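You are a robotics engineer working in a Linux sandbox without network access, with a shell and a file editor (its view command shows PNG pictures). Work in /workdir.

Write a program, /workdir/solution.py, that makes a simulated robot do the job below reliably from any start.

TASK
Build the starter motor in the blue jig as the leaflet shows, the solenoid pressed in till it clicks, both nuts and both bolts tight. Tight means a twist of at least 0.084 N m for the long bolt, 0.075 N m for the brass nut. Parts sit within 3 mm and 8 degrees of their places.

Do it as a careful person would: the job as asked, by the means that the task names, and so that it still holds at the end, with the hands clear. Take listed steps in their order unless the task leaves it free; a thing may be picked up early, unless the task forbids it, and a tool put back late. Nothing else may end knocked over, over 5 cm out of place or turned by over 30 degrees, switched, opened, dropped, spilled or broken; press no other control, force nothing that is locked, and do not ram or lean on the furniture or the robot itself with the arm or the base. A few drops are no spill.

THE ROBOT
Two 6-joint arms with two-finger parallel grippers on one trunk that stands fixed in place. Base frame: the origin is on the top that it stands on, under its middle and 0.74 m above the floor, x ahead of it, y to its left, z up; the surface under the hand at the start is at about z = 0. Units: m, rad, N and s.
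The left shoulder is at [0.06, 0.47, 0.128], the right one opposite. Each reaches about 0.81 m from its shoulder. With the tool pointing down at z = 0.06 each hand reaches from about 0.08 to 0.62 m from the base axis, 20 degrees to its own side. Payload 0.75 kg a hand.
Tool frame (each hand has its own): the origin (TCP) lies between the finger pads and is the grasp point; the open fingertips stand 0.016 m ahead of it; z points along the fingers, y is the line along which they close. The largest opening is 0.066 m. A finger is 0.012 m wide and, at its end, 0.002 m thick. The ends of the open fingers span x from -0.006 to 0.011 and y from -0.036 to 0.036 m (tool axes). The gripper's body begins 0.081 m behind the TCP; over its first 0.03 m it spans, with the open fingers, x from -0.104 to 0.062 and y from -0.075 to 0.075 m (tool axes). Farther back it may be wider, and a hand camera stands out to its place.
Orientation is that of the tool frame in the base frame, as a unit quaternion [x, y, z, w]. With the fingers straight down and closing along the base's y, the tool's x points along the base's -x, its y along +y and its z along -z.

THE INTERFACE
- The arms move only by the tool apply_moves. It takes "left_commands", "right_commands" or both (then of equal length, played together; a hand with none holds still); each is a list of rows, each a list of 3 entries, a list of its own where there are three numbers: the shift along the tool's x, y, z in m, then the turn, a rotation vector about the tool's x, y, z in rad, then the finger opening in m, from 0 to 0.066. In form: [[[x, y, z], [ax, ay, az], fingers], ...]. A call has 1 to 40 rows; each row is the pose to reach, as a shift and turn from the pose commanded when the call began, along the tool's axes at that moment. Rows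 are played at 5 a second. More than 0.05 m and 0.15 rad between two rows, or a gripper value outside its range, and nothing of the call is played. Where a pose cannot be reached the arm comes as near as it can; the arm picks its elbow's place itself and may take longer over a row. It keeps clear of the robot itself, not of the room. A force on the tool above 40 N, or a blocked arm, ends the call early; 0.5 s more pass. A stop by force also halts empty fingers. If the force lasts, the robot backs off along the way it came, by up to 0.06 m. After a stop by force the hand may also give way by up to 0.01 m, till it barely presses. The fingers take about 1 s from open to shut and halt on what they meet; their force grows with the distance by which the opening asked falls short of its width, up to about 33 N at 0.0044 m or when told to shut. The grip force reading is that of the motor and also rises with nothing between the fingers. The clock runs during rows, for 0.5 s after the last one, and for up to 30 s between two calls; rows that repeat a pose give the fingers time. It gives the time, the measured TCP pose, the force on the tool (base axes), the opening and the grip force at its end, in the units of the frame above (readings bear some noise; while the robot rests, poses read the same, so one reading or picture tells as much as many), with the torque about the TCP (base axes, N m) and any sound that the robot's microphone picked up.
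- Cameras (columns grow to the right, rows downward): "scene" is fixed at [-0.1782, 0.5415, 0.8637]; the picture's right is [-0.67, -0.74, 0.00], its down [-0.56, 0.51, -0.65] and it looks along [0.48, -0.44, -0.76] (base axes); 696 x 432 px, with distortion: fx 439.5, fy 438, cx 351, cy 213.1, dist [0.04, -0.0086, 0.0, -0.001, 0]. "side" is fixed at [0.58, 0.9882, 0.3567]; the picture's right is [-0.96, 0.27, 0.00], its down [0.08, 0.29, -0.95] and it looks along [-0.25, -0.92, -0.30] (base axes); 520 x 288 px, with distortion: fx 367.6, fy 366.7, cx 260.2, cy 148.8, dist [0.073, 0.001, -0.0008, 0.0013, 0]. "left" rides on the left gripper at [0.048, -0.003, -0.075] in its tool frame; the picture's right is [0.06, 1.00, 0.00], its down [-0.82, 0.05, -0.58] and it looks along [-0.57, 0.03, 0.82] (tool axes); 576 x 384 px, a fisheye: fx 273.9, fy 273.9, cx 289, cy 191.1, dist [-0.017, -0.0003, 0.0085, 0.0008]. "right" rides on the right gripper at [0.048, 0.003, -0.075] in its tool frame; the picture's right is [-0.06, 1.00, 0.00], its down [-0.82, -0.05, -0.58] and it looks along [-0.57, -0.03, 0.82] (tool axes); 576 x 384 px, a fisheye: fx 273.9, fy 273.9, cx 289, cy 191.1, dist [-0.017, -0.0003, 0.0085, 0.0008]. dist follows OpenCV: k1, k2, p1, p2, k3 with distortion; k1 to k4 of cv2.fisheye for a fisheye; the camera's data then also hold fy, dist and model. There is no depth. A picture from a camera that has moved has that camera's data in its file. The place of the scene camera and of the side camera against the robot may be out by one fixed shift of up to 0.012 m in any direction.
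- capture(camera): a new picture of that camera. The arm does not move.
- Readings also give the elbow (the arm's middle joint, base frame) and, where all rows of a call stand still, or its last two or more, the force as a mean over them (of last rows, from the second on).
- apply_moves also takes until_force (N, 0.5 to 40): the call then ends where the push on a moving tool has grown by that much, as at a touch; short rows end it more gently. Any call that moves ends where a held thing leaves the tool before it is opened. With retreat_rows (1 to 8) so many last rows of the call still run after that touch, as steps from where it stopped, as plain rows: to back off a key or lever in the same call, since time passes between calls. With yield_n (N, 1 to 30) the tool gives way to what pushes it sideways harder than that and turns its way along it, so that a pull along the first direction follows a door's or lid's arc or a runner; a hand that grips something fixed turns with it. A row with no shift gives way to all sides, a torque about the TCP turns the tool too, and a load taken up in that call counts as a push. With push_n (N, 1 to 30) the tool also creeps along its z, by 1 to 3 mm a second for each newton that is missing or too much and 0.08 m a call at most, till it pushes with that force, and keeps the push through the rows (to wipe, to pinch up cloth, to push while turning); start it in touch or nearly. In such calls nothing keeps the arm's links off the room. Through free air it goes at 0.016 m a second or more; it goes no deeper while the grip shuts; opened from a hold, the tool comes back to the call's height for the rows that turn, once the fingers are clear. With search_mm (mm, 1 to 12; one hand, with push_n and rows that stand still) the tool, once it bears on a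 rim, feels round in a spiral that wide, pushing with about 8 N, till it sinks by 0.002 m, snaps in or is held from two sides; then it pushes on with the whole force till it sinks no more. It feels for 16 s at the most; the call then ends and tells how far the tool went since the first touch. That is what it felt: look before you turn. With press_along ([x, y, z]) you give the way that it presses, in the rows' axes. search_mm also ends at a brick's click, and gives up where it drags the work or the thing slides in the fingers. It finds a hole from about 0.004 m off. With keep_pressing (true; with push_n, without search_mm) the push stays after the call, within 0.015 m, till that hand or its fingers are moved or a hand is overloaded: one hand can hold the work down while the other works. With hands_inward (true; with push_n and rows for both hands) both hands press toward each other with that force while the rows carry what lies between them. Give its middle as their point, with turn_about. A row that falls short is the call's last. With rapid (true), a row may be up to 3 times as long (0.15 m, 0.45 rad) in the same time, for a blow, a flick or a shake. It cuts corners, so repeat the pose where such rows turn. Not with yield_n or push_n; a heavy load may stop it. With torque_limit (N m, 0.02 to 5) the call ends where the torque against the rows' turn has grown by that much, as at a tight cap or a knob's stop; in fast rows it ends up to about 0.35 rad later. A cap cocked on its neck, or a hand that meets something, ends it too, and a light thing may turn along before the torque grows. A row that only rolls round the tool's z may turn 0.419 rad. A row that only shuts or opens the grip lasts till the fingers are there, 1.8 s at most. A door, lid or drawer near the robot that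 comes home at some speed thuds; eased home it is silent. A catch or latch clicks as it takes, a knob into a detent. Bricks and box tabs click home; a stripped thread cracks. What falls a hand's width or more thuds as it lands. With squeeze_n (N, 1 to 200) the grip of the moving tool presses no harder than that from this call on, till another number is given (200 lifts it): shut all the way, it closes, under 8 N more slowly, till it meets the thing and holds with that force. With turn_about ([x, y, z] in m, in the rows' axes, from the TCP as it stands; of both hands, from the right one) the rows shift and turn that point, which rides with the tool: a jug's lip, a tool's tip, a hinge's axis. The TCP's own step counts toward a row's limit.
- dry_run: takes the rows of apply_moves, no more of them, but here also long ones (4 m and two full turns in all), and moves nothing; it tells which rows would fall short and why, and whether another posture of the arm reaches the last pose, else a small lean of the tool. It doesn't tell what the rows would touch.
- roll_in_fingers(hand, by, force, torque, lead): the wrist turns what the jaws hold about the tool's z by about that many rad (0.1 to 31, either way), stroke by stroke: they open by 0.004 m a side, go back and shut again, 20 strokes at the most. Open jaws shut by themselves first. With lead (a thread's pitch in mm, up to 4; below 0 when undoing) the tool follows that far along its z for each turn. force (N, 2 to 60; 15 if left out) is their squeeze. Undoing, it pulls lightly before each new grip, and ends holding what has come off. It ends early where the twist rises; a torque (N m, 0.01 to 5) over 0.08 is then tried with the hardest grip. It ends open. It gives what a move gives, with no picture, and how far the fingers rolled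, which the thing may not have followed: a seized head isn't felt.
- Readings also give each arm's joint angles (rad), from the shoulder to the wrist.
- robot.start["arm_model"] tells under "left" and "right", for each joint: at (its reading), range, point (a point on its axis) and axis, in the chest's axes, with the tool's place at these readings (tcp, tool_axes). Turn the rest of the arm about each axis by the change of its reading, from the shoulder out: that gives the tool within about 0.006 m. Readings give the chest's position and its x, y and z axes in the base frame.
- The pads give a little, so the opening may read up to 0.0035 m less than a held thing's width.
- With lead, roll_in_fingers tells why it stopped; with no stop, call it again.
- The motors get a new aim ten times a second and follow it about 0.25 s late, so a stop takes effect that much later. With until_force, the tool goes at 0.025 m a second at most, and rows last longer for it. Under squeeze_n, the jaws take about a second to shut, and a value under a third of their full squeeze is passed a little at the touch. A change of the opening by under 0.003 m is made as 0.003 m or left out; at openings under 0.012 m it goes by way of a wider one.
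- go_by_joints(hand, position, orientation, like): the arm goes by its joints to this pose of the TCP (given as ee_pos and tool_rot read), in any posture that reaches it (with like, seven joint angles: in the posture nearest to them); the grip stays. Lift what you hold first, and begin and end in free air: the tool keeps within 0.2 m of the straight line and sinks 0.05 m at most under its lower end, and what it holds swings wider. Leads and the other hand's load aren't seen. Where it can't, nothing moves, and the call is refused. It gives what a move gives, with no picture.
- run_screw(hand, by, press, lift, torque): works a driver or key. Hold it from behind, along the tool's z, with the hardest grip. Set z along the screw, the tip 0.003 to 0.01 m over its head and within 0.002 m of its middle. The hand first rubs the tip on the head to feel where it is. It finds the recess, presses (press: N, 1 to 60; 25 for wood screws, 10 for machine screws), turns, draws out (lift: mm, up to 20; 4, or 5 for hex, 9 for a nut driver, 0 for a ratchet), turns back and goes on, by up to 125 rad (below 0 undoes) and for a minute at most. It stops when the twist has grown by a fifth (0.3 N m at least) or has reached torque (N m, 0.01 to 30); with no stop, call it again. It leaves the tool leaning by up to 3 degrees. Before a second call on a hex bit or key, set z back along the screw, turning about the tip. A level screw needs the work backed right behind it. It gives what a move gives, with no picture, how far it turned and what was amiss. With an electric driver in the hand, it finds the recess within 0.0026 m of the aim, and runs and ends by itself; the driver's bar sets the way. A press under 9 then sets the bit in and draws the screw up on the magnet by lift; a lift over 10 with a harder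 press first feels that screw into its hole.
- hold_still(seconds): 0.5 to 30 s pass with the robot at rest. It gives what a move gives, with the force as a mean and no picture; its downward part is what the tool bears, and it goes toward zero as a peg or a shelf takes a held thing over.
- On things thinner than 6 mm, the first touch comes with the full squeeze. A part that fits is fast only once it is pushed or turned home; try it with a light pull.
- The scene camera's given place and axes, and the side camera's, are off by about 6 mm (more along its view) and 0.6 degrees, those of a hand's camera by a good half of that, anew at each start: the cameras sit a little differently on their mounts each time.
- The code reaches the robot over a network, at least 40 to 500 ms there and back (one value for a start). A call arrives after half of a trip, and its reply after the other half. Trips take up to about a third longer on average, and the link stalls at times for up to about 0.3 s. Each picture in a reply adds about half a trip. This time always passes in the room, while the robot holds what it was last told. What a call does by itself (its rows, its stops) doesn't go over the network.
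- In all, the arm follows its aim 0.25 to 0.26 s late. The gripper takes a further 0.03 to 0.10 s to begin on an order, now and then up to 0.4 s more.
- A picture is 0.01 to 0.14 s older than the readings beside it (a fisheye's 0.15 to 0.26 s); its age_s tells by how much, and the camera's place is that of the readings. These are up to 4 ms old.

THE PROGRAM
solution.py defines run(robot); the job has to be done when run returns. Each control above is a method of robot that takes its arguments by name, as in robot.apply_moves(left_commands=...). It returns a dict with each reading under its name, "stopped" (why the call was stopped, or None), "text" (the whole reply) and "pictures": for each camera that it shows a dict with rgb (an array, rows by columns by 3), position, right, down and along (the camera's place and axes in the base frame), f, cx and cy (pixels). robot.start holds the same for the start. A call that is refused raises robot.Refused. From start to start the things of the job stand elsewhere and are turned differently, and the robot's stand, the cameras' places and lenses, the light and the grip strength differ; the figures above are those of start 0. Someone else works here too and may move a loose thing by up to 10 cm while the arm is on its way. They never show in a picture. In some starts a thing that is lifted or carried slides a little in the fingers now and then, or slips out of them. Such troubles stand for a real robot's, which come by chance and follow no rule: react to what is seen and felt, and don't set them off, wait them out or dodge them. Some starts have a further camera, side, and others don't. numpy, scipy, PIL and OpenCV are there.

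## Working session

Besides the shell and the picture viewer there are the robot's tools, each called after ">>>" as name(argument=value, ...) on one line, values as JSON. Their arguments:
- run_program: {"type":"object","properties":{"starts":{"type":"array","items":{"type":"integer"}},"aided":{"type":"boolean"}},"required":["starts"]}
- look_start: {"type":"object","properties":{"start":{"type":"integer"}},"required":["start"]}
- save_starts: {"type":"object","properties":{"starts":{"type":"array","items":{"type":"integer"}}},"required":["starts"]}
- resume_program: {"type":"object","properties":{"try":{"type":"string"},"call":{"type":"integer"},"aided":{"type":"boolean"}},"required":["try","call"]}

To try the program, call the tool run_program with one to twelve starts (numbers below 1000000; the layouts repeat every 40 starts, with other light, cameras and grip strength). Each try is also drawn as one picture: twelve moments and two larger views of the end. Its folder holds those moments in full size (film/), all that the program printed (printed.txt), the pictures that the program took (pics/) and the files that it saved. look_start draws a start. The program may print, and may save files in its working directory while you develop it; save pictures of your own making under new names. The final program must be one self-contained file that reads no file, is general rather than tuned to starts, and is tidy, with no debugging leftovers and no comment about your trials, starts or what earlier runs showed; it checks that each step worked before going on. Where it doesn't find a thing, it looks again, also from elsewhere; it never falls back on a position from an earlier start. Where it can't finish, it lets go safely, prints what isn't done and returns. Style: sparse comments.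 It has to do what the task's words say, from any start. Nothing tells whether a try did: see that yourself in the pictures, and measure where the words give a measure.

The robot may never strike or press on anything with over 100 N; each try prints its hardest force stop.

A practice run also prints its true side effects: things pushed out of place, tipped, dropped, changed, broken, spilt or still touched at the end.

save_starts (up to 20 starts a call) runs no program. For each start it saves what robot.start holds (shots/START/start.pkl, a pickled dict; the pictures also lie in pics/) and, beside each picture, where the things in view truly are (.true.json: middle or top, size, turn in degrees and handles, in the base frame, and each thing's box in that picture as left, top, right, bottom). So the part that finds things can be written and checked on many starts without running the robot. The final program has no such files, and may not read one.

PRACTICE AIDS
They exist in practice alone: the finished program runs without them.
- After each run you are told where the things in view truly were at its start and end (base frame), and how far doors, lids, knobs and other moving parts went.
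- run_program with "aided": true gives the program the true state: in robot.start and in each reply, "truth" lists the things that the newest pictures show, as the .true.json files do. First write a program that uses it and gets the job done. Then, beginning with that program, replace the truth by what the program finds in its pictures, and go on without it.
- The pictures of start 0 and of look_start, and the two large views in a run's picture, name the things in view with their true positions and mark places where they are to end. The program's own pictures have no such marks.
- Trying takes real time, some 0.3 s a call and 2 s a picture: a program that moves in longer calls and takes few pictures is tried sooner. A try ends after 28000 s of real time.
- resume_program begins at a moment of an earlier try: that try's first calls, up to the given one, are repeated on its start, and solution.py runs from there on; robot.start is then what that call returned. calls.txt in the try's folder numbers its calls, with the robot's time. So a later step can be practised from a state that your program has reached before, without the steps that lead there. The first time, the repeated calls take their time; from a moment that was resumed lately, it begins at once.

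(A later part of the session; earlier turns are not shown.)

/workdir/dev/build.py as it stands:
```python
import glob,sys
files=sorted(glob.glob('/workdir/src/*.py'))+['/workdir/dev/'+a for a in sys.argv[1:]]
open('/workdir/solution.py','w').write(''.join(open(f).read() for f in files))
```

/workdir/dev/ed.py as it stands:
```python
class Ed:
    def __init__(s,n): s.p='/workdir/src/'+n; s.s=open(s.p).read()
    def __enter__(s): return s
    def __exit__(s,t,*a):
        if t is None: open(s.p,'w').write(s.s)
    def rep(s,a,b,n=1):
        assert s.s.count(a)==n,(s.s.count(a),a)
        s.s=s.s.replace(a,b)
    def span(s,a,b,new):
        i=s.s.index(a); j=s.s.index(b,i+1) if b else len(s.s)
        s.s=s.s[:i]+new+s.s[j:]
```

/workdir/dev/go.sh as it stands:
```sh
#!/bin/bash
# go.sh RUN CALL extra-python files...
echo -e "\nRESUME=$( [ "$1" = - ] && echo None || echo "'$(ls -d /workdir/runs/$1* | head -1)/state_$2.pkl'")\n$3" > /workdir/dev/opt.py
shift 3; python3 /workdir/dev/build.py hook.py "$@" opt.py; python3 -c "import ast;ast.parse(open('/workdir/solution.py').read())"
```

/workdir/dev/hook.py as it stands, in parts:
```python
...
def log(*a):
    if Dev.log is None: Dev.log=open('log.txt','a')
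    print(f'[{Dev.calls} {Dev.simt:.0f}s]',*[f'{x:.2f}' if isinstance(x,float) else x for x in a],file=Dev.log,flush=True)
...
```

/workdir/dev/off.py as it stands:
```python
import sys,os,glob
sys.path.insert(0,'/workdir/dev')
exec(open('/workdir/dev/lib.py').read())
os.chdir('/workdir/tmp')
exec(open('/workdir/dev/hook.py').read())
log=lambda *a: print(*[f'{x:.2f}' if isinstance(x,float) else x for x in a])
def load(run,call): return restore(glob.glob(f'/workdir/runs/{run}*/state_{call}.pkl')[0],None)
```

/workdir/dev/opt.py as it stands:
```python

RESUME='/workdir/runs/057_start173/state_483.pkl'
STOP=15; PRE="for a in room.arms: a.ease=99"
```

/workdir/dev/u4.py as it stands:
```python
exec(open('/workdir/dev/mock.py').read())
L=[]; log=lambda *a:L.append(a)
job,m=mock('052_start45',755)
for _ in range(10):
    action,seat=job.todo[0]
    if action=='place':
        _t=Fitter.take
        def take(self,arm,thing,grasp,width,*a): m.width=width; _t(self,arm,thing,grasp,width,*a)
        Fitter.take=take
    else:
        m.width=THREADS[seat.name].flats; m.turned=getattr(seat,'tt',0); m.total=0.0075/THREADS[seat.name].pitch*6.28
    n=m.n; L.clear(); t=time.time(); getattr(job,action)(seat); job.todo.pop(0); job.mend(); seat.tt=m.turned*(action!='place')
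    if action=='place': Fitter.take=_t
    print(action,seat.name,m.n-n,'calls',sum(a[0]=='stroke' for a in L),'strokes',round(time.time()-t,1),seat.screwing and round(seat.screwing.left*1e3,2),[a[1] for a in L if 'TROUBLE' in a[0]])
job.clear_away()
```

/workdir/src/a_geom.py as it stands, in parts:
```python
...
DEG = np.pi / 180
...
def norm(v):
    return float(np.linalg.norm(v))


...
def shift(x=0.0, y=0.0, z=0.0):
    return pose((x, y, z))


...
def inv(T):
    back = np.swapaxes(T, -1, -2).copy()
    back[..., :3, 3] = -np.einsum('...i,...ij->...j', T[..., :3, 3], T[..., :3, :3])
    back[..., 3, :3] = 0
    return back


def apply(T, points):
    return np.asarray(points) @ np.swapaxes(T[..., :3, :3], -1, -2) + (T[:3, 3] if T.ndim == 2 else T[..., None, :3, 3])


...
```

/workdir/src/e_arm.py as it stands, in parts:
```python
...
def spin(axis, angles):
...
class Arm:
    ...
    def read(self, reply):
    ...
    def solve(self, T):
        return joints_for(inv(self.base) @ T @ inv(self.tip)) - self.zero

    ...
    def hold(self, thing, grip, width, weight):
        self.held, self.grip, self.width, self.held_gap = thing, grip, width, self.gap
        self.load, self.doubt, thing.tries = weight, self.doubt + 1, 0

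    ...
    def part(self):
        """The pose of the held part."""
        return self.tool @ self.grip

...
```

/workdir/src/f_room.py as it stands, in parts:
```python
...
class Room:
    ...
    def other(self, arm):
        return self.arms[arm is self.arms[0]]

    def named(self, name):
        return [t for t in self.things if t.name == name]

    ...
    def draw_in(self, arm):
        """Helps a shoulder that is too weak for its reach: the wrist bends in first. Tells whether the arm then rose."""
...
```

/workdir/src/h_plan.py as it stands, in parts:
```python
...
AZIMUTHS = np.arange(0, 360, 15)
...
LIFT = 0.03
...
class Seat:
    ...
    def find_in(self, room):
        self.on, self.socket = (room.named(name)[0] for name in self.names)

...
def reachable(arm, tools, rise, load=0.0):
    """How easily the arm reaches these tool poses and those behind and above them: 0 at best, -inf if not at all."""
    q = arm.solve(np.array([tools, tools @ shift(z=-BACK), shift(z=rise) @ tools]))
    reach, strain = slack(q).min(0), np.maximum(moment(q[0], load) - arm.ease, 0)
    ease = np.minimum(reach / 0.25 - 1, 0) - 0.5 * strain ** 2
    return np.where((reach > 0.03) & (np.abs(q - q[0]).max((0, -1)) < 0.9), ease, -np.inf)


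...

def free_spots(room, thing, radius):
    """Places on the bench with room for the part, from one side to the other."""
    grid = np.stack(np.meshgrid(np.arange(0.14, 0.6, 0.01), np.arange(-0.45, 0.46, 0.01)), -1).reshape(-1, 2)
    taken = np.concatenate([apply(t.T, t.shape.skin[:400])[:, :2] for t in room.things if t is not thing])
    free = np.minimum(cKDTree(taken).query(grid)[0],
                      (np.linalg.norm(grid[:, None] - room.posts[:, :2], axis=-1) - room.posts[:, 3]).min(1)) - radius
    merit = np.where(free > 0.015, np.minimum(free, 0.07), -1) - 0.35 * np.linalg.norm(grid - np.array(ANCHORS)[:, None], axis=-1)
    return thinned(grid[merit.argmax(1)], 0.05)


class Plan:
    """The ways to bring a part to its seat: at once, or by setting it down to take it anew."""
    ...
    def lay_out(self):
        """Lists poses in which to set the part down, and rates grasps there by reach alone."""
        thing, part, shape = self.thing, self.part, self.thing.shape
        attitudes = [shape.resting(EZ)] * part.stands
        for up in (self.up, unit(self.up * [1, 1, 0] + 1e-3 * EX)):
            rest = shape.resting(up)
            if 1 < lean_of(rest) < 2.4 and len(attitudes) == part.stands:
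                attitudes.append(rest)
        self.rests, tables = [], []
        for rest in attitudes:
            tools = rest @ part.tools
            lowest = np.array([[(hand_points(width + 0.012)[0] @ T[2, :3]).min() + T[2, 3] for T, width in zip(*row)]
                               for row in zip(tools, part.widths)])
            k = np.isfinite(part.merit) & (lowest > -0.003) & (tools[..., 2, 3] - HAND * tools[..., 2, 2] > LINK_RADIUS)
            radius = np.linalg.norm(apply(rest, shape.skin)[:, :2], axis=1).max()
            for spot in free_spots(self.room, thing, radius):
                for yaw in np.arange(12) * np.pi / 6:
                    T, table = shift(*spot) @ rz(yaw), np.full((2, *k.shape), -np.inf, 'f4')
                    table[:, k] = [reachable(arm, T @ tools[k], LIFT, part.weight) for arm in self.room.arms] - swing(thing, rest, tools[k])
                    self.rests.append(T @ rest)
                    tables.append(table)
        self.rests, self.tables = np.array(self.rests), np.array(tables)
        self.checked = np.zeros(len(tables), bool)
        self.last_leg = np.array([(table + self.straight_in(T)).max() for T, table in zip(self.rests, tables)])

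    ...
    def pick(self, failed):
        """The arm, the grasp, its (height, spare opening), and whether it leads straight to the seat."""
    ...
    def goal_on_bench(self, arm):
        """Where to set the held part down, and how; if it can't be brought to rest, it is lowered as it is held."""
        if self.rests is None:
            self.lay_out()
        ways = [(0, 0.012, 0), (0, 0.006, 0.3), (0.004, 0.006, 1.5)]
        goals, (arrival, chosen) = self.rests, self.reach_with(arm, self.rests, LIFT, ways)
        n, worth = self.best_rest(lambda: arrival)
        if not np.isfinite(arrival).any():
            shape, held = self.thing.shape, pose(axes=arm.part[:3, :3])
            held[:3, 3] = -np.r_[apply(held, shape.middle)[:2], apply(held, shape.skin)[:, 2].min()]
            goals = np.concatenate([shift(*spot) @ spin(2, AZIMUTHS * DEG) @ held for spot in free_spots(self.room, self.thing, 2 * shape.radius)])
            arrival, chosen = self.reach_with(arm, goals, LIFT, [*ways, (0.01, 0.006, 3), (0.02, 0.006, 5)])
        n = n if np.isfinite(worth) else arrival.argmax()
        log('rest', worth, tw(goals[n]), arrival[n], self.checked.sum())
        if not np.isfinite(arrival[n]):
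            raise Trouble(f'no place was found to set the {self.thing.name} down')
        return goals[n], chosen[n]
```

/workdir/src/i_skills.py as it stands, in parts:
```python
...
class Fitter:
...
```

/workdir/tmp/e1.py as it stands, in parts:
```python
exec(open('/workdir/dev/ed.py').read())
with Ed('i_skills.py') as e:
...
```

```bash
cd /workdir; cut -c1-200 runs/059*/log.txt | grep -v study | head -50; dev/go.sh - 0 'MAXTIME=2900; MAXTROUBLE=25' x8.py; timeout 500 python3 dev/u4.py 2>&1 | tail -14
```

```text
[483 0s] CHECKPOINT place armature rss 136 483 real 1 wait 0 cpu 1
[483 0s] plan right [np.int64(20), np.int64(10)] True -0.40 -0.40 [ 0. 20.]
[487 764s] locate armature [ 0.3 -1.3 -0.9] [ 0.3  0.8 -0.6] tool [ 1.7  0.2 -4.  -0.2  0.1 -0.1] 0.62
[489 766s] locate armature [ 0.  -0.4  1.4] [-0.6 -0.4  0.3] tool [-0.4  0.1  1.7 -0.   0.   0. ] 0.58
[491 770s] at grasp [-0.   0.4 -0.1 -0.1  0.   0.1] [-4.1 -9.5 -2.1]
[494 774s] gap 27.40 27.80 31.70 [ 0.8  0.8 -0.1 -0.2 -0.1 -0.2]
[496 776s] held armature [ 0.8 -0.6  1.3 -0.1 -0.4  0.4] 0.62 0.63 0.01 
[496 776s] insert -0.00 [0. 6.]
[498 783s] route True 17 tilt 0.00 [1.2 0.7 0.9 0.3 1.3 2.3] [0.9 0.4 0.9 0.3 1.6 2.1] 0.17
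[499 784s]   reply apply_moves stopped in row 5 (right hand): the force on the tool passed its limit at 40 N (the readings are from after the stop); the commanded pose is now the measured one 
[499 784s] route True 17 tilt 0.00 [1.1 0.7 0.9 0.3 1.4 2.3] [0.9 0.4 0.9 0.3 1.6 2.1] 0.20
[503 792s] held armature [-3.4  5.5  0.3  3.3  1.9 -0.2] 0.62 0.61 -0.00 
[503 792s] over armature [-3.5  5.8  0.2  3.4  2.  -0.2] 0.61 0.57 [('est-true', array([-0.6,  0.7,  0.1]), 4, 3.6)]
[503 792s]   gate [-4.8  5.9 10.1] [3.3 1.4 0.1]
[509 798s] held armature [ 0.3 -0.6  0.2 -0.3 -0.1 -0.2] 0.60 0.63 0.02 
[509 798s] over armature [-0.  -0.4  0.1 -0.2  0.  -0.4] 0.60 0.52 [('est-true', array([-0.1, -0.1, -0.5]), 0, 0.5)]
[509 798s]   gate [ 0.8 -0.3  0.4] [-0.4 -0.3 -0.6]
[517 807s] held armature [ 0.4  0.   0.1  0.  -0.2  0.1] 0.58 0.58 -0.00 
[517 807s] over armature [ 0.1  0.2  0.3  0.1 -0.  -0.7] 0.57 0.53 [('est-true', array([-0.3,  0.3, -0.2]), 0, 0.1)]
[517 807s]   gate [-0.9  0.3 -1.4] [-0.   0.1 -0.6]
[522 813s]   lower 21.71 [-1.2 -0.5 -4.1] [ 8. 12. -3.] 27.40
[523 815s]   lower 8.79 [-0.4 -0.8 -2.5] [ 7.2 11.1 -3.4] 27.40
[524 817s]   lower 0.00 [-0.4 -0.3  0.4] [ 7.   9.3 -1.3] 27.40
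[525 818s]   pressed [-0.3  1.   0.4] [5.8 7.8 4.5] 27.40
[525 818s] down [-0.4  1.   0.4  0.7 -0.3  0. ]
[530 822s] inspect armature [-0.5 -1.2 -0.2 -0.2 -0.2  0.6] 0.58 0.59
[530 822s] TRUTH [('nose casting', [0.324, -0.045, 0.079], -90.0, 0), ('armature', [0.325, -0.03, 0.167], 59.0, 0)]
[530 822s] CHECKPOINT end 530 real 51 wait 44 cpu 7
                                                            ~~^^^^^^^^^^^^^^^^^^^^^^^^^^^^^^^
  File "/workdir/src/i_skills.py", line 98, in take
    raise Trouble(f'the fingers missed the {thing.name}')
Trouble: the fingers missed the nut
place nut 117 calls 0 strokes 20.5 None [Trouble('the fingers missed the nut'), Trouble('the fingers missed the nut'), Trouble('the fingers missed the nut'), Trouble('the fingers missed the nut')]
tighten nut 108 calls 13 strokes 3.4 -0.5 []
place nut 37 calls 0 strokes 2.8 None []
tighten nut 104 calls 9 strokes 2.8 -0.5 []
place cover 46 calls 0 strokes 3.7 None []
place bolt 82 calls 0 strokes 5.4 None []
place bolt 61 calls 0 strokes 5.7 None []
snug bolt 100 calls 9 strokes 2.5 1.79 []
tighten bolt 313 calls 30 strokes 5.0 -0.5 []
tighten bolt 54 calls 4 strokes 1.8 -0.5 []
```

```bash
cd /workdir; cat > dev/xd.py <<'EOF'
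_lh=Fitter.look_held
def look_held(self,arm):
    _lh(self,arm); log('drawn',self.room.draw_in(arm),arm.q,arm.ease); _lh(self,arm)
Fitter.look_held=look_held
EOF
dev/go.sh 057_start173 483 'STOP=15; PRE="for a in room.arms: a.ease=99"' x8.py xd.py
```

```text
(no output)
```

>>> resume_program(try="057_start173", call=483, aided=true)

```text
start 173: the program ran to its end; ended at 788 s after 22 calls; force stops 0; side effects: st armature is still touched; picture: runs/060_start173/film.png
truly, at the start (base frame, m): nose casting middle [0.368, 0.228, 0.035], turned -88.0 degrees; pinion clutch middle [0.246, 0.17, 0.038], turned 78.0 degrees; ring gear middle [0.606, 0.31, 0.013], turned 86.0 degrees; planet carrier middle [0.204, 0.345, 0.038], turned 55.0 degrees; planet gear middle [0.293, 0.408, 0.006], turned 102.0 degrees; planet gear middle [0.07, 0.134, 0.006], turned 24.0 degrees; planet gear middle [0.188, 0.02, 0.006], turned -88.0 degrees; bearing plate middle [0.424, 0.038, 0.005], turned 158.0 degrees; armature middle [0.241, 0.093, 0.06], turned 61.0 degrees; magnet barrel middle [0.557, -0.444, 0.045], turned 37.0 degrees; solenoid plunger middle [0.244, -0.1, 0.022], turned -148.0 degrees; brush plate middle [0.239, -0.305, 0.009], turned -176.0 degrees; brush cover middle [0.218, -0.481, 0.02], turned -48.0 degrees; new solenoid middle [0.438, -0.366, 0.026], turned -107.0 degrees; long bolt middle [0.447, -0.152, 0.071], turned -87.0 degrees; long bolt middle [0.45, -0.196, 0.071], turned -87.0 degrees
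truly, at the end (base frame, m): nose casting middle [0.324, -0.045, 0.079], turned -90.0 degrees; ring gear middle [0.325, -0.031, 0.111], turned 87.0 degrees; planet carrier middle [0.325, -0.031, 0.08], turned 118.0 degrees; planet gear middle [0.326, -0.016, 0.113], turned 0.0 degrees; bearing plate middle [0.325, -0.03, 0.125], turned 155.0 degrees; armature middle [0.239, 0.095, 0.092], turned 60.0 degrees; magnet barrel middle [0.557, -0.444, 0.045], turned 37.0 degrees; solenoid plunger middle [0.244, -0.1, 0.022], turned -148.0 degrees; brush plate middle [0.239, -0.305, 0.009], turned -176.0 degrees; brush cover middle [0.218, -0.481, 0.02], turned -48.0 degrees; new solenoid middle [0.438, -0.366, 0.026], turned -107.0 degrees; long bolt middle [0.447, -0.152, 0.071], turned -87.0 degrees; long bolt middle [0.45, -0.196, 0.071], turned -87.0 degrees; brass nut middle [0.21, -0.164, 0.005], turned -117.0 degrees; brass nut middle [0.259, -0.203, 0.005], turned 109.0 degrees; shaft block middle [0.48, 0.24, 0.021], turned -90.0 degrees
FAILED place armature at 505 can't multiply sequence by non-int of type 'numpy.bool'
Traceback (most recent call last):
  File "solution.py", line 3020, in work
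    try: getattr(job,action)(seat)
         ~~~~~~~~~~~~~~~~~~~^^^^^^
  File "solution.py", line 2817, in place
    self.carry(thing, seat, failed)
    ~~~~~~~~~~^^^^^^^^^^^^^^^^^^^^^
  File "solution.py", line 2788, in carry
    fitter.take(arm, thing, plan.part.tools[k], plan.part.widths[k], *way)
    ~~~~~~~~~~~^^^^^^^^^^^^^^^^^^^^^^^^^^^^^^^^^^^^^^^^^^^^^^^^^^^^^^^^^^^
  File "solution.py", line 1838, in take
    self.look_held(arm)
    ~~~~~~~~~~~~~~^^^^^
  File "solution.py", line 3043, in look_held
    _lh(self,arm); log('drawn',self.room.draw_in(arm),arm.q,arm.ease); _lh(self,arm)
                               ~~~~~~~~~~~~~~~~~^^^^^
  File "solution.py", line 1253, in draw_in
    for elbow in (0.1, 0.25, 0.45) * (strain > 9):
                 ~~~~~~~~~~~~~~~~~~^~~~~~~~~~~~~~
TypeError: can't multiply sequence by non-int of type 'numpy.bool'
stopped no place was found to set the armature down 787 16
```

```bash
cd /workdir; cut -c1-200 runs/060*/log.txt | grep -v study | head -50; dev/go.sh - 0 'MAXTIME=2900; MAXTROUBLE=25' x8.py; cp -r src tmp/src_bak10
```

```text
[483 0s] CHECKPOINT place armature rss 136 483 real 1 wait 0 cpu 1
[483 0s] plan right [np.int64(20), np.int64(10)] True -0.40 -0.40 [ 0. 20.]
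[487 764s] locate armature [ 0.2 -1.3 -0.8] [ 0.4  0.7 -1.3] tool [ 1.6  0.2 -3.7 -0.2  0.  -0.1] 0.62
[494 773s] locate armature [ 0.1 -0.3  0.8] [-0.6 -0.1  1.2] tool [-0.2  0.   1.1 -0.   0.   0. ] 0.61
[500 782s] at grasp [ 0.4  0.6 -0.2 -0.1  0.2  0.1] [ 0.2  0.2 -2.5]
[503 786s] gap 27.40 27.80 31.60 [ 1.8  0.9 -2.6 -0.4  0.1 -0.5]
[505 787s] held armature [ 0.7 -3.2 -0.5 -1.7 -0.5 -0.5] 0.61 0.60 -0.01 
[505 787s] FAILED place armature can't multiply sequence by non-int of type 'numpy.bool'
[505 787s] rest -inf [269.3 218.5   0.1  -1.5   0.6  -6.8] -inf 0
```

```bash
cd /workdir; sed -i 's/for elbow in (0.1, 0.25, 0.45) \* (strain > 9):/for elbow in (0.1, 0.25, 0.45) if strain > 9 else ():/' src/f_room.py; cat > dev/pl3.py <<'EOF'
exec(open('/workdir/dev/off.py').read())
job=load('057_start173',483); room=job.room; seat=job.todo[0][1]; seat.find_in(room)
for a in room.arms: a.ease=99
thing=room.named('armature')[0]; plan=Plan(room,thing,seat); arm,k,way,direct=plan.pick([])
tool=thing.T@plan.part.tools[k]; arm.q=arm.solve(shift(z=0.03)@tool); arm.hold(thing,inv(plan.part.tools[k]),plan.part.widths[k],4)
plan=Plan(room,thing,seat)
print(thing.shape.radius, free_spots(room,thing,2*thing.shape.radius), free_spots(room,thing,0.03))
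_rate=rate
def rate(room,arm,tools,*a,**k):
    r=_rate(room,arm,tools,*a,**k); print(len(tools),np.isfinite(reachable(arm,tools,LIFT)).sum(),np.isfinite(r[0]).sum(), np.unique(np.round(tools[:,2,3],3))); return r
print(plan.goal_on_bench(arm))
EOF
python3 dev/pl3.py 2>&1 | tail -30
```

```text
plan right [np.int64(20), np.int64(10)] True -0.40 -0.40 [ 0. 20.]
0.06771764910272654 [[0.3 0.2]] [[ 0.1 -0.1]
 [ 0.2  0. ]
 [ 0.2  0.2]
 [ 0.3 -0.4]
 [ 0.3  0.2]
 [ 0.3  0.3]
 [ 0.4 -0.3]
 [ 0.5 -0. ]
 [ 0.5  0.1]
 [ 0.5 -0.3]
 [ 0.6  0.4]]
96 25 0 [0.]
24 0 0 [0.1]
rest -inf [270.  220.   -0.    0.   -0.   -6.6] -inf 0
Traceback (most recent call last):
  File "/workdir/dev/pl3.py", line 11, in <module>
    print(plan.goal_on_bench(arm))
          ~~~~~~~~~~~~~~~~~~^^^^^
  File "/workdir/src/h_plan.py", line 273, in goal_on_bench
    raise Trouble(f'no place was found to set the {self.thing.name} down')
Trouble: no place was found to set the armature down
```

```bash
cd /workdir; cat > /tmp/e3.py <<'EOF'
exec(open('/workdir/dev/ed.py').read())
with Ed('h_plan.py') as e:
    e.rep('''            goals = np.concatenate([shift(*spot) @ spin(2, AZIMUTHS * DEG) @ held for spot in free_spots(self.room, self.thing, 2 * shape.radius)])
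''','''            goals = np.concatenate([shift(*spot) @ spin(2, AZIMUTHS * DEG) @ held for spot in free_spots(self.room, self.thing, held)])
''')
    e.rep('''def free_spots(room, thing, radius):
    """Places on the bench with room for the part, from one side to the other."""
''','''def free_spots(room, thing, attitude):
    """Places on the bench with room for the part in this attitude, from one side to the other."""
    radius = np.linalg.norm(apply(attitude, thing.shape.skin)[:, :2], axis=1).max()
''')
    e.rep('''            radius = np.linalg.norm(apply(rest, shape.skin)[:, :2], axis=1).max()
            for spot in free_spots(self.room, thing, radius):''','''            for spot in free_spots(self.room, thing, rest):''')
EOF
python3 /tmp/e3.py; sed -i '/print(thing.shape.radius/d' dev/pl3.py; python3 dev/pl3.py 2>&1 | tail -8; dev/go.sh 057_start173 483 'STOP=15; PRE="for a in room.arms: a.ease=99"' x8.py xd.py
```

```text
plan right [np.int64(20), np.int64(10)] True -0.40 -0.40 [ 0. 20.]
96 25 0 [0.]
264 113 106 [0.1]
rest -inf [ 540.  -340.    -0.     0.    -0.    -6.6] -0.00 0
(array([[ 1. ,  0.1, -0. ,  0.5],
       [-0.1,  1. , -0. , -0.3],
       [ 0. ,  0. ,  1. , -0. ],
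       [ 0. ,  0. ,  0. ,  1. ]]), array([0., 0.]))
```

>>> resume_program(try="057_start173", call=483, aided=true)

```text
start 173: the program ran to its end; ended at 841 s after 56 calls; force stops 0; side effects: none; picture: runs/061_start173/film.png
truly, at the start (base frame, m): nose casting middle [0.368, 0.228, 0.035], turned -88.0 degrees; pinion clutch middle [0.246, 0.17, 0.038], turned 78.0 degrees; ring gear middle [0.606, 0.31, 0.013], turned 86.0 degrees; planet carrier middle [0.204, 0.345, 0.038], turned 55.0 degrees; planet gear middle [0.293, 0.408, 0.006], turned 102.0 degrees; planet gear middle [0.07, 0.134, 0.006], turned 24.0 degrees; planet gear middle [0.188, 0.02, 0.006], turned -88.0 degrees; bearing plate middle [0.424, 0.038, 0.005], turned 158.0 degrees; armature middle [0.241, 0.093, 0.06], turned 61.0 degrees; magnet barrel middle [0.557, -0.444, 0.045], turned 37.0 degrees; solenoid plunger middle [0.244, -0.1, 0.022], turned -148.0 degrees; brush plate middle [0.239, -0.305, 0.009], turned -176.0 degrees; brush cover middle [0.218, -0.481, 0.02], turned -48.0 degrees; new solenoid middle [0.438, -0.366, 0.026], turned -107.0 degrees; long bolt middle [0.447, -0.152, 0.071], turned -87.0 degrees; long bolt middle [0.45, -0.196, 0.071], turned -87.0 degrees
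truly, at the end (base frame, m): nose casting middle [0.324, -0.045, 0.079], turned -90.0 degrees; ring gear middle [0.325, -0.031, 0.111], turned 87.0 degrees; bearing plate middle [0.325, -0.03, 0.125], turned 155.0 degrees; armature middle [0.326, -0.03, 0.167], turned 63.0 degrees; magnet barrel middle [0.557, -0.444, 0.045], turned 37.0 degrees; solenoid plunger middle [0.244, -0.1, 0.022], turned -148.0 degrees; brush plate middle [0.239, -0.305, 0.009], turned -176.0 degrees; brush cover middle [0.218, -0.481, 0.02], turned -48.0 degrees; new solenoid middle [0.438, -0.366, 0.026], turned -107.0 degrees; long bolt middle [0.447, -0.152, 0.071], turned -87.0 degrees; long bolt middle [0.45, -0.196, 0.071], turned -87.0 degrees; brass nut middle [0.21, -0.164, 0.005], turned -117.0 degrees; brass nut middle [0.259, -0.203, 0.005], turned 109.0 degrees; shaft block middle [0.48, 0.24, 0.021], turned -90.0 degrees; starter leaflet middle [0.634, -0.071, 0.133], turned -88.0 degrees; bolt block middle [0.449, -0.174, 0.021], turned -87.0 degrees
built 840
```

```bash
cd /workdir; cut -c1-200 runs/061*/log.txt | grep -v study | head -50; dev/go.sh - 0 'MAXTIME=2900; MAXTROUBLE=25' x8.py; cp -r src tmp/src_bak10
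```

```text
[483 0s] CHECKPOINT place armature rss 136 483 real 1 wait 0 cpu 1
[483 0s] plan right [np.int64(20), np.int64(10)] True -0.40 -0.40 [ 0. 20.]
[487 764s] locate armature [ 0.2 -1.4 -0.7] [ 0.2  0.6 -1.4] tool [ 1.5  0.2 -3.2 -0.2  0.1 -0.1] 0.62
[492 770s] locate armature [-0.1 -0.2  0.8] [-0.6 -0.1 -0.1] tool [-0.3  0.2  1.  -0.   0.  -0. ] 0.60
[494 774s] at grasp [-2.2 -1.1  4.4  0.3 -0.5  0.3] [2.9 3.6 2. ]
[496 777s] TROUBLE the fingers missed the armature
[496 777s] plan right [np.int64(8), np.int64(6)] True -0.50 -0.40 [ 0. 20.]
[499 787s] locate armature [-0.3 -0.9 -0.1] [ 0.7 -0.3  4. ] tool [-0.2 -0.  -0.4 -0.1  0.1  0.1] 0.56
[501 789s] locate armature [ 0.2  0.2 -0.1] [-0.   0.  -0.7] tool [-0.   0.2 -0.2 -0.   0.  -0. ] 0.55
[504 794s] at grasp [-0.1 -0.2 -0.4  0.1 -0.1 -0.2] [ -4.7 -10.4  -1.4]
[507 797s] gap 27.40 27.80 31.60 [-2.2  0.1  0.2 -0.  -0.1 -0.4]
[509 799s] held armature [ 0.5 -1.8 -0.2 -1.  -0.1 -0.3] 0.50 0.50 0.00 
[509 799s] draw in 11.00 0.10
[510 805s] drawn True [ 1.2  0.4  0.7  0.3  2.1 -0.9] 9.00
[511 805s] held armature [-0.3  1.7 -0.2  0.9  0.1  0.6] 0.48 0.48 0.01 
[511 805s] insert -0.00 [0. 6.]
[513 812s] route False 12 tilt 17.03 [ 1.2  0.4  0.7  0.3  2.1 -0.9] [ 0.9  0.5  0.8  0.3  1.7 -1.1] 0.02
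[516 814s] held armature [-0.2  0.   0.3  0.2  0.2  0.2] 0.48 0.48 0.00 
[516 814s] over armature [-0.1 -0.2  0.3  0.   0.1  0.3] 0.48 0.55 [('est-true', array([-1.7,  0. ,  0.3]), 0, 0.6)]
[516 814s]   gate [-3.5  1.7 10.1] [0.5 0.4 0.4]
[522 820s] held armature [-0.1  0.4 -0.1  0.2  0.   0.2] 0.47 0.48 0.01 
[522 820s] over armature [ 0.   0.   0.1  0.  -0.   0.7] 0.47 0.54 [('est-true', array([-0.6, -0.3,  0.9]), 0, 0.1)]
[522 820s]   gate [ 0.1 -0.2 -0.3] [-0.  -0.   0.9]
[525 823s] held armature [ 0.   0.2 -0.1  0.1 -0.   0.2] 0.48 0.48 -0.00 
[525 823s] over armature [ 0.1  0.2 -0.   0.1 -0.   1.1] 0.48 0.58 [('est-true', array([-1.1,  0.2, -0.2]), 0, 0.2)]
[525 823s]   gate [-1.7 -0.5 -1.3] [0.1 0.2 1.1]
[530 830s]   lower 25.14 [0.4 0.7 1. ] [ 8.6 10.9 -2.6] 27.40
[531 832s]   lower 17.44 [-0.4  0.1 -1.7] [10.3 12.2 -2.3] 27.40
[532 833s]   lower 7.86 [-0.1  0.6  0.3] [ 8.3 10.8 -1.9] 27.40
[533 835s]   lower 0.00 [-0.9  0.3  2.1] [ 6.9 10.3 -2.7] 27.40
[534 836s]   pressed [-0.4  0.9  0.1] [ 6.2  8.  -0.1] 27.40
[534 836s] down [-0.4  0.9  0.1  0.6 -0.1 -0.1]
[539 840s] inspect armature [ 0.5  0.5  0.1  0.1 -0.8 -1.2] 0.52 0.52
[539 840s] TRUTH [('nose casting', [0.324, -0.045, 0.079], -90.0, 0), ('armature', [0.326, -0.03, 0.167], 63.0, 0)]
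[539 840s] CHECKPOINT end 539 real 67 wait 56 cpu 11
```

>>> run_program(starts=[182,185,186,189,190,191,192,193,194], aided=true)

```text
start 182: the program ran to its end; ended at 2189 s after 1334 calls; force stops 0; side effects: none; picture: runs/062_start182/film.png
truly, at the start (base frame, m): nose casting middle [0.312, 0.117, 0.035], turned -98.0 degrees; pinion clutch middle [0.196, 0.315, 0.038], turned 131.0 degrees; ring gear middle [0.34, 0.329, 0.013], turned -167.0 degrees; planet carrier middle [0.471, 0.064, 0.038], turned 23.0 degrees; planet gear middle [0.139, 0.182, 0.006], turned 119.0 degrees; planet gear middle [0.143, 0.134, 0.006], turned 65.0 degrees; planet gear middle [0.414, 0.091, 0.006], turned 56.0 degrees; bearing plate middle [0.097, -0.031, 0.005], turned -118.0 degrees; armature middle [0.425, 0.42, 0.06], turned 52.0 degrees; magnet barrel middle [0.454, -0.095, 0.045], turned 93.0 degrees; solenoid plunger middle [0.314, -0.3, 0.022], turned 107.0 degrees; brush plate middle [0.537, -0.395, 0.009], turned 30.0 degrees; brush cover middle [0.208, -0.259, 0.02], turned -64.0 degrees; new solenoid middle [0.422, -0.366, 0.026], turned 91.0 degrees; long bolt middle [0.466, -0.189, 0.071], turned -90.0 degrees; long bolt middle [0.468, -0.233, 0.071], turned -90.0 degrees
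truly, at the end (base frame, m): nose casting middle [0.324, -0.045, 0.079], turned -90.0 degrees; pinion clutch middle [0.326, -0.03, 0.058], turned 126.0 degrees; ring gear middle [0.326, -0.03, 0.111], turned -112.0 degrees; planet carrier middle [0.326, -0.03, 0.08], turned 22.0 degrees; planet gear middle [0.32, -0.016, 0.113], turned 127.0 degrees; planet gear middle [0.341, -0.032, 0.113], turned 98.0 degrees; planet gear middle [0.317, -0.042, 0.113], turned 38.0 degrees; bearing plate middle [0.326, -0.03, 0.125], turned -136.0 degrees; armature middle [0.325, -0.03, 0.167], turned 39.0 degrees; magnet barrel middle [0.326, -0.03, 0.155], turned 113.0 degrees; solenoid plunger middle [0.326, -0.094, 0.106], turned 106.0 degrees; brush plate middle [0.325, -0.051, 0.198], turned -90.0 degrees; brush cover middle [0.325, -0.029, 0.219], turned -90.0 degrees; new solenoid middle [0.326, -0.094, 0.153], turned -92.0 degrees; long bolt middle [0.367, -0.03, 0.167], turned -180.0 degrees; long bolt middle [0.283, -0.03, 0.167], turned -98.0 degrees
built 2182

start 185: the program ran to its end; ended at 2965 s after 1788 calls; force stops 0; side effects: none; picture: runs/062_start185/film.png
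truly, at the start (base frame, m): nose casting middle [0.314, 0.149, 0.035], turned -83.0 degrees; pinion clutch middle [0.363, 0.481, 0.038], turned -178.0 degrees; ring gear middle [0.302, 0.291, 0.013], turned 152.0 degrees; planet carrier middle [0.395, 0.348, 0.038], turned 69.0 degrees; planet gear middle [0.416, 0.432, 0.006], turned -20.0 degrees; planet gear middle [0.154, 0.304, 0.006], turned -176.0 degrees; planet gear middle [0.138, 0.057, 0.006], turned -97.0 degrees; bearing plate middle [0.608, 0.238, 0.005], turned 8.0 degrees; armature middle [0.405, -0.013, 0.06], turned 91.0 degrees; magnet barrel middle [0.203, -0.499, 0.045], turned 158.0 degrees; solenoid plunger middle [0.241, -0.311, 0.022], turned 96.0 degrees; brush plate middle [0.18, -0.059, 0.009], turned -70.0 degrees; brush cover middle [0.457, -0.437, 0.02], turned -145.0 degrees; new solenoid middle [0.436, -0.111, 0.026], turned 116.0 degrees; long bolt middle [0.474, -0.224, 0.071], turned -105.0 degrees; long bolt middle [0.463, -0.266, 0.071], turned -105.0 degrees
truly, at the end (base frame, m): nose casting middle [0.323, -0.044, 0.079], turned -90.0 degrees; pinion clutch middle [0.325, -0.03, 0.058], turned 167.0 degrees; ring gear middle [0.325, -0.03, 0.111], turned -175.0 degrees; planet carrier middle [0.325, -0.03, 0.08], turned 56.0 degrees; planet gear middle [0.338, -0.023, 0.113], turned -37.0 degrees; planet gear middle [0.324, -0.045, 0.113], turned -111.0 degrees; planet gear middle [0.312, -0.021, 0.113], turned -76.0 degrees; armature middle [0.324, -0.029, 0.167], turned 95.0 degrees; magnet barrel middle [0.324, -0.029, 0.155], turned 128.0 degrees; solenoid plunger middle [0.241, -0.311, 0.022], turned 96.0 degrees; brush plate middle [0.324, -0.05, 0.198],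 turned -91.0 degrees; brush cover middle [0.325, -0.029, 0.219], turned -89.0 degrees; new solenoid middle [0.325, -0.094, 0.153], turned -89.0 degrees; long bolt middle [0.367, -0.029, 0.167], turned -137.0 degrees; long bolt middle [0.283, -0.03, 0.167], turned -76.0 degrees; brass nut middle [0.341, -0.095, 0.19], turned 20.0 degrees
FAILED place plunger at 779 the plunger couldn't be put in its place: no grasp was found for the plunger
stopped  2950 1

start 186: the program ran to its end; ended at 2100 s after 1331 calls; force stops 0; side effects: none; picture: runs/062_start186/film.png
truly, at the start (base frame, m): nose casting middle [0.326, 0.147, 0.035], turned -92.0 degrees; pinion clutch middle [0.435, 0.083, 0.038], turned 9.0 degrees; ring gear middle [0.559, 0.281, 0.013], turned -152.0 degrees; planet carrier middle [0.296, 0.355, 0.038], turned 103.0 degrees; planet gear middle [0.191, 0.276, 0.006], turned -147.0 degrees; planet gear middle [0.065, 0.278, 0.006], turned 163.0 degrees; planet gear middle [0.495, 0.353, 0.006], turned 111.0 degrees; bearing plate middle [0.214, 0.189, 0.005], turned -90.0 degrees; armature middle [0.083, 0.212, 0.022], turned 76.0 degrees; magnet barrel middle [0.424, -0.088, 0.045], turned -68.0 degrees; solenoid plunger middle [0.291, -0.47, 0.022], turned 147.0 degrees; brush plate middle [0.159, -0.147, 0.009], turned 44.0 degrees; brush cover middle [0.201, -0.308, 0.02], turned 14.0 degrees; new solenoid middle [0.419, -0.338, 0.026], turned 17.0 degrees; long bolt middle [0.424, -0.195, 0.071], turned -75.0 degrees; long bolt middle [0.437, -0.237, 0.071], turned -75.0 degrees
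truly, at the end (base frame, m): nose casting middle [0.274, -0.044, 0.079], turned -89.0 degrees; pinion clutch middle [0.275, -0.03, 0.058], turned 10.0 degrees; planet carrier middle [0.275, -0.03, 0.08], turned 105.0 degrees; planet gear middle [0.279, -0.015, 0.113], turned -120.0 degrees; planet gear middle [0.26, -0.034, 0.113], turned 178.0 degrees; bearing plate middle [0.275, -0.03, 0.125], turned -87.0 degrees; armature middle [0.276, -0.03, 0.167], turned 162.0 degrees; magnet barrel middle [0.275, -0.03, 0.155], turned -38.0 degrees; solenoid plunger middle [0.277, -0.093, 0.106], turned 149.0 degrees; brush plate middle [0.276, -0.05, 0.198], turned -89.0 degrees; brush cover middle [0.275, -0.03, 0.219], turned -89.0 degrees; new solenoid middle [0.276, -0.093, 0.153], turned -90.0 degrees; long bolt middle [0.317, -0.029, 0.167], turned -130.0 degrees; long bolt middle [0.233, -0.03, 0.167], turned -53.0 degrees; brass nut middle [0.26, -0.095, 0.188], turned 80.0 degrees; brass nut middle [0.292, -0.095, 0.19], turned -58.0 degrees
built 2094

start 189: the program ran to its end; ended at 1821 s after 1247 calls; force stops 0; side effects: none; picture: runs/062_start189/film.png
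truly, at the start (base frame, m): nose casting middle [0.319, 0.17, 0.035], turned -86.0 degrees; pinion clutch middle [0.402, -0.058, 0.038], turned 77.0 degrees; ring gear middle [0.31, 0.356, 0.013], turned -148.0 degrees; planet carrier middle [0.113, -0.05, 0.038], turned 159.0 degrees; planet gear middle [0.488, 0.317, 0.006], turned 20.0 degrees; planet gear middle [0.368, 0.282, 0.006], turned -3.0 degrees; planet gear middle [0.591, 0.135, 0.006], turned 103.0 degrees; bearing plate middle [0.177, 0.293, 0.005], turned -26.0 degrees; armature middle [0.202, 0.09, 0.06], turned -75.0 degrees; magnet barrel middle [0.455, -0.419, 0.045], turned 60.0 degrees; solenoid plunger middle [0.287, -0.39, 0.022], turned 74.0 degrees; brush plate middle [0.156, -0.161, 0.009], turned 97.0 degrees; brush cover middle [0.401, -0.151, 0.02], turned 115.0 degrees; new solenoid middle [0.353, -0.484, 0.026], turned -88.0 degrees; long bolt middle [0.437, -0.26, 0.071], turned -93.0 degrees; long bolt middle [0.435, -0.304, 0.071], turned -93.0 degrees
truly, at the end (base frame, m): nose casting middle [0.274, -0.094, 0.079], turned -89.0 degrees; pinion clutch middle [0.276, -0.079, 0.058], turned 77.0 degrees; planet carrier middle [0.276, -0.079, 0.08], turned 150.0 degrees; planet gear middle [0.268, -0.093, 0.113], turned 56.0 degrees; bearing plate middle [0.275, -0.08, 0.125], turned 16.0 degrees; armature middle [0.275, -0.08, 0.167], turned -74.0 degrees; magnet barrel middle [0.275, -0.079, 0.155], turned 134.0 degrees; solenoid plunger middle [0.276, -0.143, 0.106], turned 60.0 degrees; brush plate middle [0.275, -0.101, 0.198], turned -90.0 degrees; brush cover middle [0.275, -0.079, 0.219], turned -89.0 degrees; new solenoid middle [0.276, -0.143, 0.153], turned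 -89.0 degrees; long bolt middle [0.317, -0.079, 0.167], turned -119.0 degrees; long bolt middle [0.233, -0.08, 0.167], turned -108.0 degrees; brass nut middle [0.26, -0.146, 0.188], turned 1.0 degrees; brass nut middle [0.292, -0.145, 0.19], turned -132.0 degrees; bolt block middle [0.436, -0.281, 0.021], turned -92.0 degrees
built 1810

start 190: the program ran to its end; ended at 2355 s after 1416 calls; force stops 0; side effects: none; picture: runs/062_start190/film.png
truly, at the start (base frame, m): nose casting middle [0.318, 0.24, 0.035], turned -85.0 degrees; pinion clutch middle [0.56, 0.187, 0.038], turned 107.0 degrees; ring gear middle [0.177, 0.341, 0.013], turned -44.0 degrees; planet carrier middle [0.487, -0.042, 0.038], turned -93.0 degrees; planet gear middle [0.229, 0.177, 0.006], turned 54.0 degrees; planet gear middle [0.136, 0.002, 0.006], turned -36.0 degrees; planet gear middle [0.319, 0.372, 0.006], turned 154.0 degrees; bearing plate middle [0.224, -0.066, 0.005], turned 49.0 degrees; armature middle [0.349, 0.432, 0.06], turned -155.0 degrees; magnet barrel middle [0.322, -0.553, 0.045], turned -87.0 degrees; solenoid plunger middle [0.238, -0.139, 0.022], turned 85.0 degrees; brush plate middle [0.311, -0.253, 0.019], turned 130.0 degrees; brush cover middle [0.318, -0.395, 0.02], turned -73.0 degrees; new solenoid middle [0.425, -0.392, 0.026], turned -84.0 degrees; long bolt middle [0.447, -0.159, 0.071], turned -87.0 degrees; long bolt middle [0.45, -0.202, 0.071], turned -87.0 degrees
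truly, at the end (base frame, m): nose casting middle [0.323, -0.044, 0.079], turned -91.0 degrees; pinion clutch middle [0.325, -0.03, 0.058], turned 100.0 degrees; ring gear middle [0.325, -0.03, 0.111], turned 18.0 degrees; planet carrier middle [0.325, -0.03, 0.08], turned -93.0 degrees; planet gear middle [0.317, -0.043, 0.113], turned 36.0 degrees; planet gear middle [0.318, -0.016, 0.113], turned -48.0 degrees; planet gear middle [0.34, -0.03, 0.113], turned 109.0 degrees; bearing plate middle [0.325, -0.03, 0.125], turned 48.0 degrees; armature middle [0.325, -0.03, 0.167], turned -173.0 degrees; magnet barrel middle [0.325, -0.029, 0.155], turned -47.0 degrees; solenoid plunger middle [0.324, -0.093, 0.106], turned 82.0 degrees; brush plate middle [0.325, -0.05, 0.198], turned -91.0 degrees; brush cover middle [0.325, -0.029, 0.219], turned -91.0 degrees; new solenoid middle [0.324, -0.094, 0.153], turned -91.0 degrees; long bolt middle [0.367, -0.03, 0.167], turned -139.0 degrees; long bolt middle [0.283, -0.029, 0.167], turned 4.0 degrees
built 2348

start 191: the program ran to its end; ended at 1982 s after 1481 calls; force stops 0; side effects: none; picture: runs/062_start191/film.png
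truly, at the start (base frame, m): nose casting middle [0.35, 0.176, 0.035], turned -102.0 degrees; pinion clutch middle [0.155, 0.287, 0.038], turned -136.0 degrees; ring gear middle [0.196, 0.398, 0.013], turned 27.0 degrees; planet carrier middle [0.576, 0.255, 0.038], turned -46.0 degrees; planet gear middle [0.224, 0.238, 0.006], turned -148.0 degrees; planet gear middle [0.505, -0.033, 0.006], turned 28.0 degrees; planet gear middle [0.403, 0.347, 0.006], turned -57.0 degrees; bearing plate middle [0.139, 0.066, 0.005], turned -38.0 degrees; armature middle [0.404, 0.034, 0.06], turned 88.0 degrees; magnet barrel middle [0.364, -0.503, 0.045], turned -95.0 degrees; solenoid plunger middle [0.244, -0.173, 0.022], turned -76.0 degrees; brush plate middle [0.5, -0.389, 0.009], turned -39.0 degrees; brush cover middle [0.274, -0.356, 0.02], turned -57.0 degrees; new solenoid middle [0.237, -0.497, 0.026], turned -73.0 degrees; long bolt middle [0.486, -0.216, 0.071], turned -86.0 degrees; long bolt middle [0.49, -0.26, 0.071], turned -86.0 degrees
truly, at the end (base frame, m): nose casting middle [0.323, -0.045, 0.079], turned -91.0 degrees; ring gear middle [0.325, -0.03, 0.111], turned 136.0 degrees; planet carrier middle [0.325, -0.03, 0.08], turned -90.0 degrees; planet gear middle [0.34, -0.03, 0.113], turned -132.0 degrees; planet gear middle [0.317, -0.043, 0.113], turned -23.0 degrees; bearing plate middle [0.325, -0.031, 0.125], turned -32.0 degrees; armature middle [0.325, -0.031, 0.167], turned -27.0 degrees; magnet barrel middle [0.325, -0.031, 0.155], turned -104.0 degrees; solenoid plunger middle [0.324, -0.094, 0.106], turned -76.0 degrees; brush plate middle [0.324, -0.051, 0.198], turned -91.0 degrees; brush cover middle [0.325, -0.03, 0.219], turned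 -91.0 degrees; new solenoid middle [0.324, -0.094, 0.153], turned -91.0 degrees; long bolt middle [0.367, -0.031, 0.167], turned -85.0 degrees; long bolt middle [0.283, -0.029, 0.167], turned -98.0 degrees; brass nut middle [0.308, -0.096, 0.188], turned 19.0 degrees; brass nut middle [0.34, -0.096, 0.19], turned 97.0 degrees
built 1976

start 192: the program ran to its end; ended at 2292 s after 1536 calls; force stops 1, the hardest at 40 N; side effects: none; picture: runs/062_start192/film.png
truly, at the start (base frame, m): nose casting middle [0.131, 0.082, 0.035], turned 84.0 degrees; pinion clutch middle [0.291, 0.215, 0.038], turned 131.0 degrees; ring gear middle [0.27, 0.435, 0.013], turned -12.0 degrees; planet carrier middle [0.394, 0.301, 0.038], turned -24.0 degrees; planet gear middle [0.168, 0.283, 0.006], turned -97.0 degrees; planet gear middle [0.231, 0.208, 0.006], turned 60.0 degrees; planet gear middle [0.467, 0.041, 0.006], turned -152.0 degrees; bearing plate middle [0.35, 0.092, 0.005], turned -49.0 degrees; armature middle [0.169, 0.17, 0.023], turned -130.0 degrees; magnet barrel middle [0.484, -0.419, 0.045], turned 135.0 degrees; solenoid plunger middle [0.362, -0.454, 0.022], turned -11.0 degrees; brush plate middle [0.193, -0.084, 0.009], turned -165.0 degrees; brush cover middle [0.245, -0.214, 0.02], turned -170.0 degrees; new solenoid middle [0.483, -0.076, 0.026], turned -90.0 degrees; long bolt middle [0.491, -0.213, 0.071], turned -102.0 degrees; long bolt middle [0.483, -0.256, 0.071], turned -102.0 degrees
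truly, at the end (base frame, m): nose casting middle [0.323, -0.045, 0.079], turned -90.0 degrees; pinion clutch middle [0.324, -0.031, 0.058], turned 129.0 degrees; ring gear middle [0.325, -0.031, 0.111], turned 6.0 degrees; planet carrier middle [0.325, -0.031, 0.08], turned 126.0 degrees; planet gear middle [0.323, -0.016, 0.113], turned -40.0 degrees; planet gear middle [0.339, -0.038, 0.113], turned 23.0 degrees; planet gear middle [0.313, -0.04, 0.113], turned 178.0 degrees; bearing plate middle [0.325, -0.031, 0.125], turned -46.0 degrees; armature middle [0.326, -0.031, 0.167], turned -148.0 degrees; magnet barrel middle [0.325, -0.031, 0.155], turned 150.0 degrees; solenoid plunger middle [0.324, -0.094, 0.106], turned -10.0 degrees; brush plate middle [0.324, -0.052, 0.198], turned -91.0 degrees; brush cover middle [0.181, -0.233, 0.021], turned -22.0 degrees; new solenoid middle [0.325, -0.095, 0.153], turned -91.0 degrees; long bolt middle [0.491, -0.213, 0.071], turned -102.0 degrees; long bolt middle [0.483, -0.256, 0.071], turned -102.0 degrees
FAILED place cover at 1533 the cover couldn't be put in its place: the fingers missed the cover
stopped dev 2282 6

start 193: the program ran to its end; ended at 3040 s after 2184 calls; force stops 2, the hardest at 42 N; side effects: none; picture: runs/062_start193/film.png
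truly, at the start (base frame, m): nose casting middle [0.375, 0.293, 0.035], turned -89.0 degrees; pinion clutch middle [0.588, 0.461, 0.038], turned -151.0 degrees; ring gear middle [0.081, 0.203, 0.013], turned 122.0 degrees; planet carrier middle [0.294, 0.444, 0.038], turned 170.0 degrees; planet gear middle [0.207, 0.378, 0.006], turned -99.0 degrees; planet gear middle [0.412, 0.186, 0.006], turned 135.0 degrees; planet gear middle [0.405, 0.585, 0.006], turned 94.0 degrees; bearing plate middle [0.176, 0.08, 0.005], turned 153.0 degrees; armature middle [0.458, 0.125, 0.06], turned 50.0 degrees; magnet barrel middle [0.461, -0.266, 0.045], turned -178.0 degrees; solenoid plunger middle [0.478, -0.164, 0.022], turned 42.0 degrees; brush plate middle [0.17, 0.048, 0.009], turned 146.0 degrees; brush cover middle [0.328, -0.26, 0.02], turned -66.0 degrees; new solenoid middle [0.16, -0.321, 0.026], turned -112.0 degrees; long bolt middle [0.482, -0.038, 0.071], turned -79.0 degrees; long bolt middle [0.491, -0.081, 0.071], turned -79.0 degrees
truly, at the end (base frame, m): nose casting middle [0.323, 0.055, 0.079], turned -90.0 degrees; pinion clutch middle [0.325, 0.07, 0.058], turned -109.0 degrees; planet carrier middle [0.325, 0.07, 0.08], turned 140.0 degrees; planet gear middle [0.34, 0.067, 0.113], turned -153.0 degrees; planet gear middle [0.311, 0.076, 0.116], turned 159.0 degrees; bearing plate middle [0.351, 0.266, 0.005], turned 165.0 degrees; armature middle [0.325, 0.071, 0.167], turned 50.0 degrees; magnet barrel middle [0.325, 0.071, 0.155], turned 3.0 degrees; solenoid plunger middle [0.325, 0.007, 0.106], turned 42.0 degrees; brush plate middle [0.325, 0.05, 0.198], turned -90.0 degrees; brush cover middle [0.325, 0.071, 0.22], turned -89.0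 degrees; new solenoid middle [0.325, 0.006, 0.153], turned -91.0 degrees; long bolt middle [0.482, -0.038, 0.071], turned -79.0 degrees; long bolt middle [0.491, -0.081, 0.071], turned -79.0 degrees; brass nut middle [0.341, 0.004, 0.19], turned 165.0 degrees; brass nut middle [0.309, 0.004, 0.188], turned 146.0 degrees
FAILED place bearing at 1011 the bearing couldn't be put in its place: it didn't stay there
stopped  3036 5

start 194: the program ran to its end; ended at 2205 s after 1562 calls; force stops 0; side effects: none; picture: runs/062_start194/film.png
truly, at the start (base frame, m): nose casting middle [0.351, 0.234, 0.035], turned -78.0 degrees; pinion clutch middle [0.558, 0.229, 0.038], turned -143.0 degrees; ring gear middle [0.107, 0.014, 0.013], turned 23.0 degrees; planet carrier middle [0.355, 0.459, 0.038], turned -105.0 degrees; planet gear middle [0.19, 0.231, 0.006], turned -72.0 degrees; planet gear middle [0.482, 0.014, 0.006], turned -90.0 degrees; planet gear middle [0.133, 0.224, 0.006], turned -175.0 degrees; bearing plate middle [0.438, -0.049, 0.005], turned -23.0 degrees; armature middle [0.263, 0.336, 0.023], turned -27.0 degrees; magnet barrel middle [0.481, -0.376, 0.045], turned -68.0 degrees; solenoid plunger middle [0.614, -0.306, 0.022], turned -56.0 degrees; brush plate middle [0.387, -0.516, 0.009], turned -65.0 degrees; brush cover middle [0.097, -0.11, 0.02], turned 102.0 degrees; new solenoid middle [0.172, -0.289, 0.026], turned 32.0 degrees; long bolt middle [0.48, -0.229, 0.071], turned -111.0 degrees; long bolt middle [0.465, -0.27, 0.071], turned -111.0 degrees
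truly, at the end (base frame, m): nose casting middle [0.324, -0.044, 0.079], turned -90.0 degrees; pinion clutch middle [0.326, -0.029, 0.058], turned -159.0 degrees; ring gear middle [0.326, -0.03, 0.111], turned 16.0 degrees; planet carrier middle [0.326, -0.029, 0.08], turned -94.0 degrees; planet gear middle [0.341, -0.03, 0.113], turned -75.0 degrees; planet gear middle [0.318, -0.042, 0.113], turned -118.0 degrees; planet gear middle [0.319, -0.016, 0.113], turned -140.0 degrees; bearing plate middle [0.325, -0.03, 0.125], turned -67.0 degrees; armature middle [0.325, -0.029, 0.167], turned -118.0 degrees; magnet barrel middle [0.326, -0.029, 0.155], turned -41.0 degrees; solenoid plunger middle [0.326, -0.093, 0.106], turned -70.0 degrees; brush plate middle [0.326, -0.05, 0.198], turned -90.0 degrees; brush cover middle [0.326, -0.029, 0.219], turned -91.0 degrees; new solenoid middle [0.326, -0.094, 0.153], turned -92.0 degrees; long bolt middle [0.368, -0.03, 0.167], turned -138.0 degrees; long bolt middle [0.284, -0.03, 0.167], turned -109.0 degrees
built 2198
```

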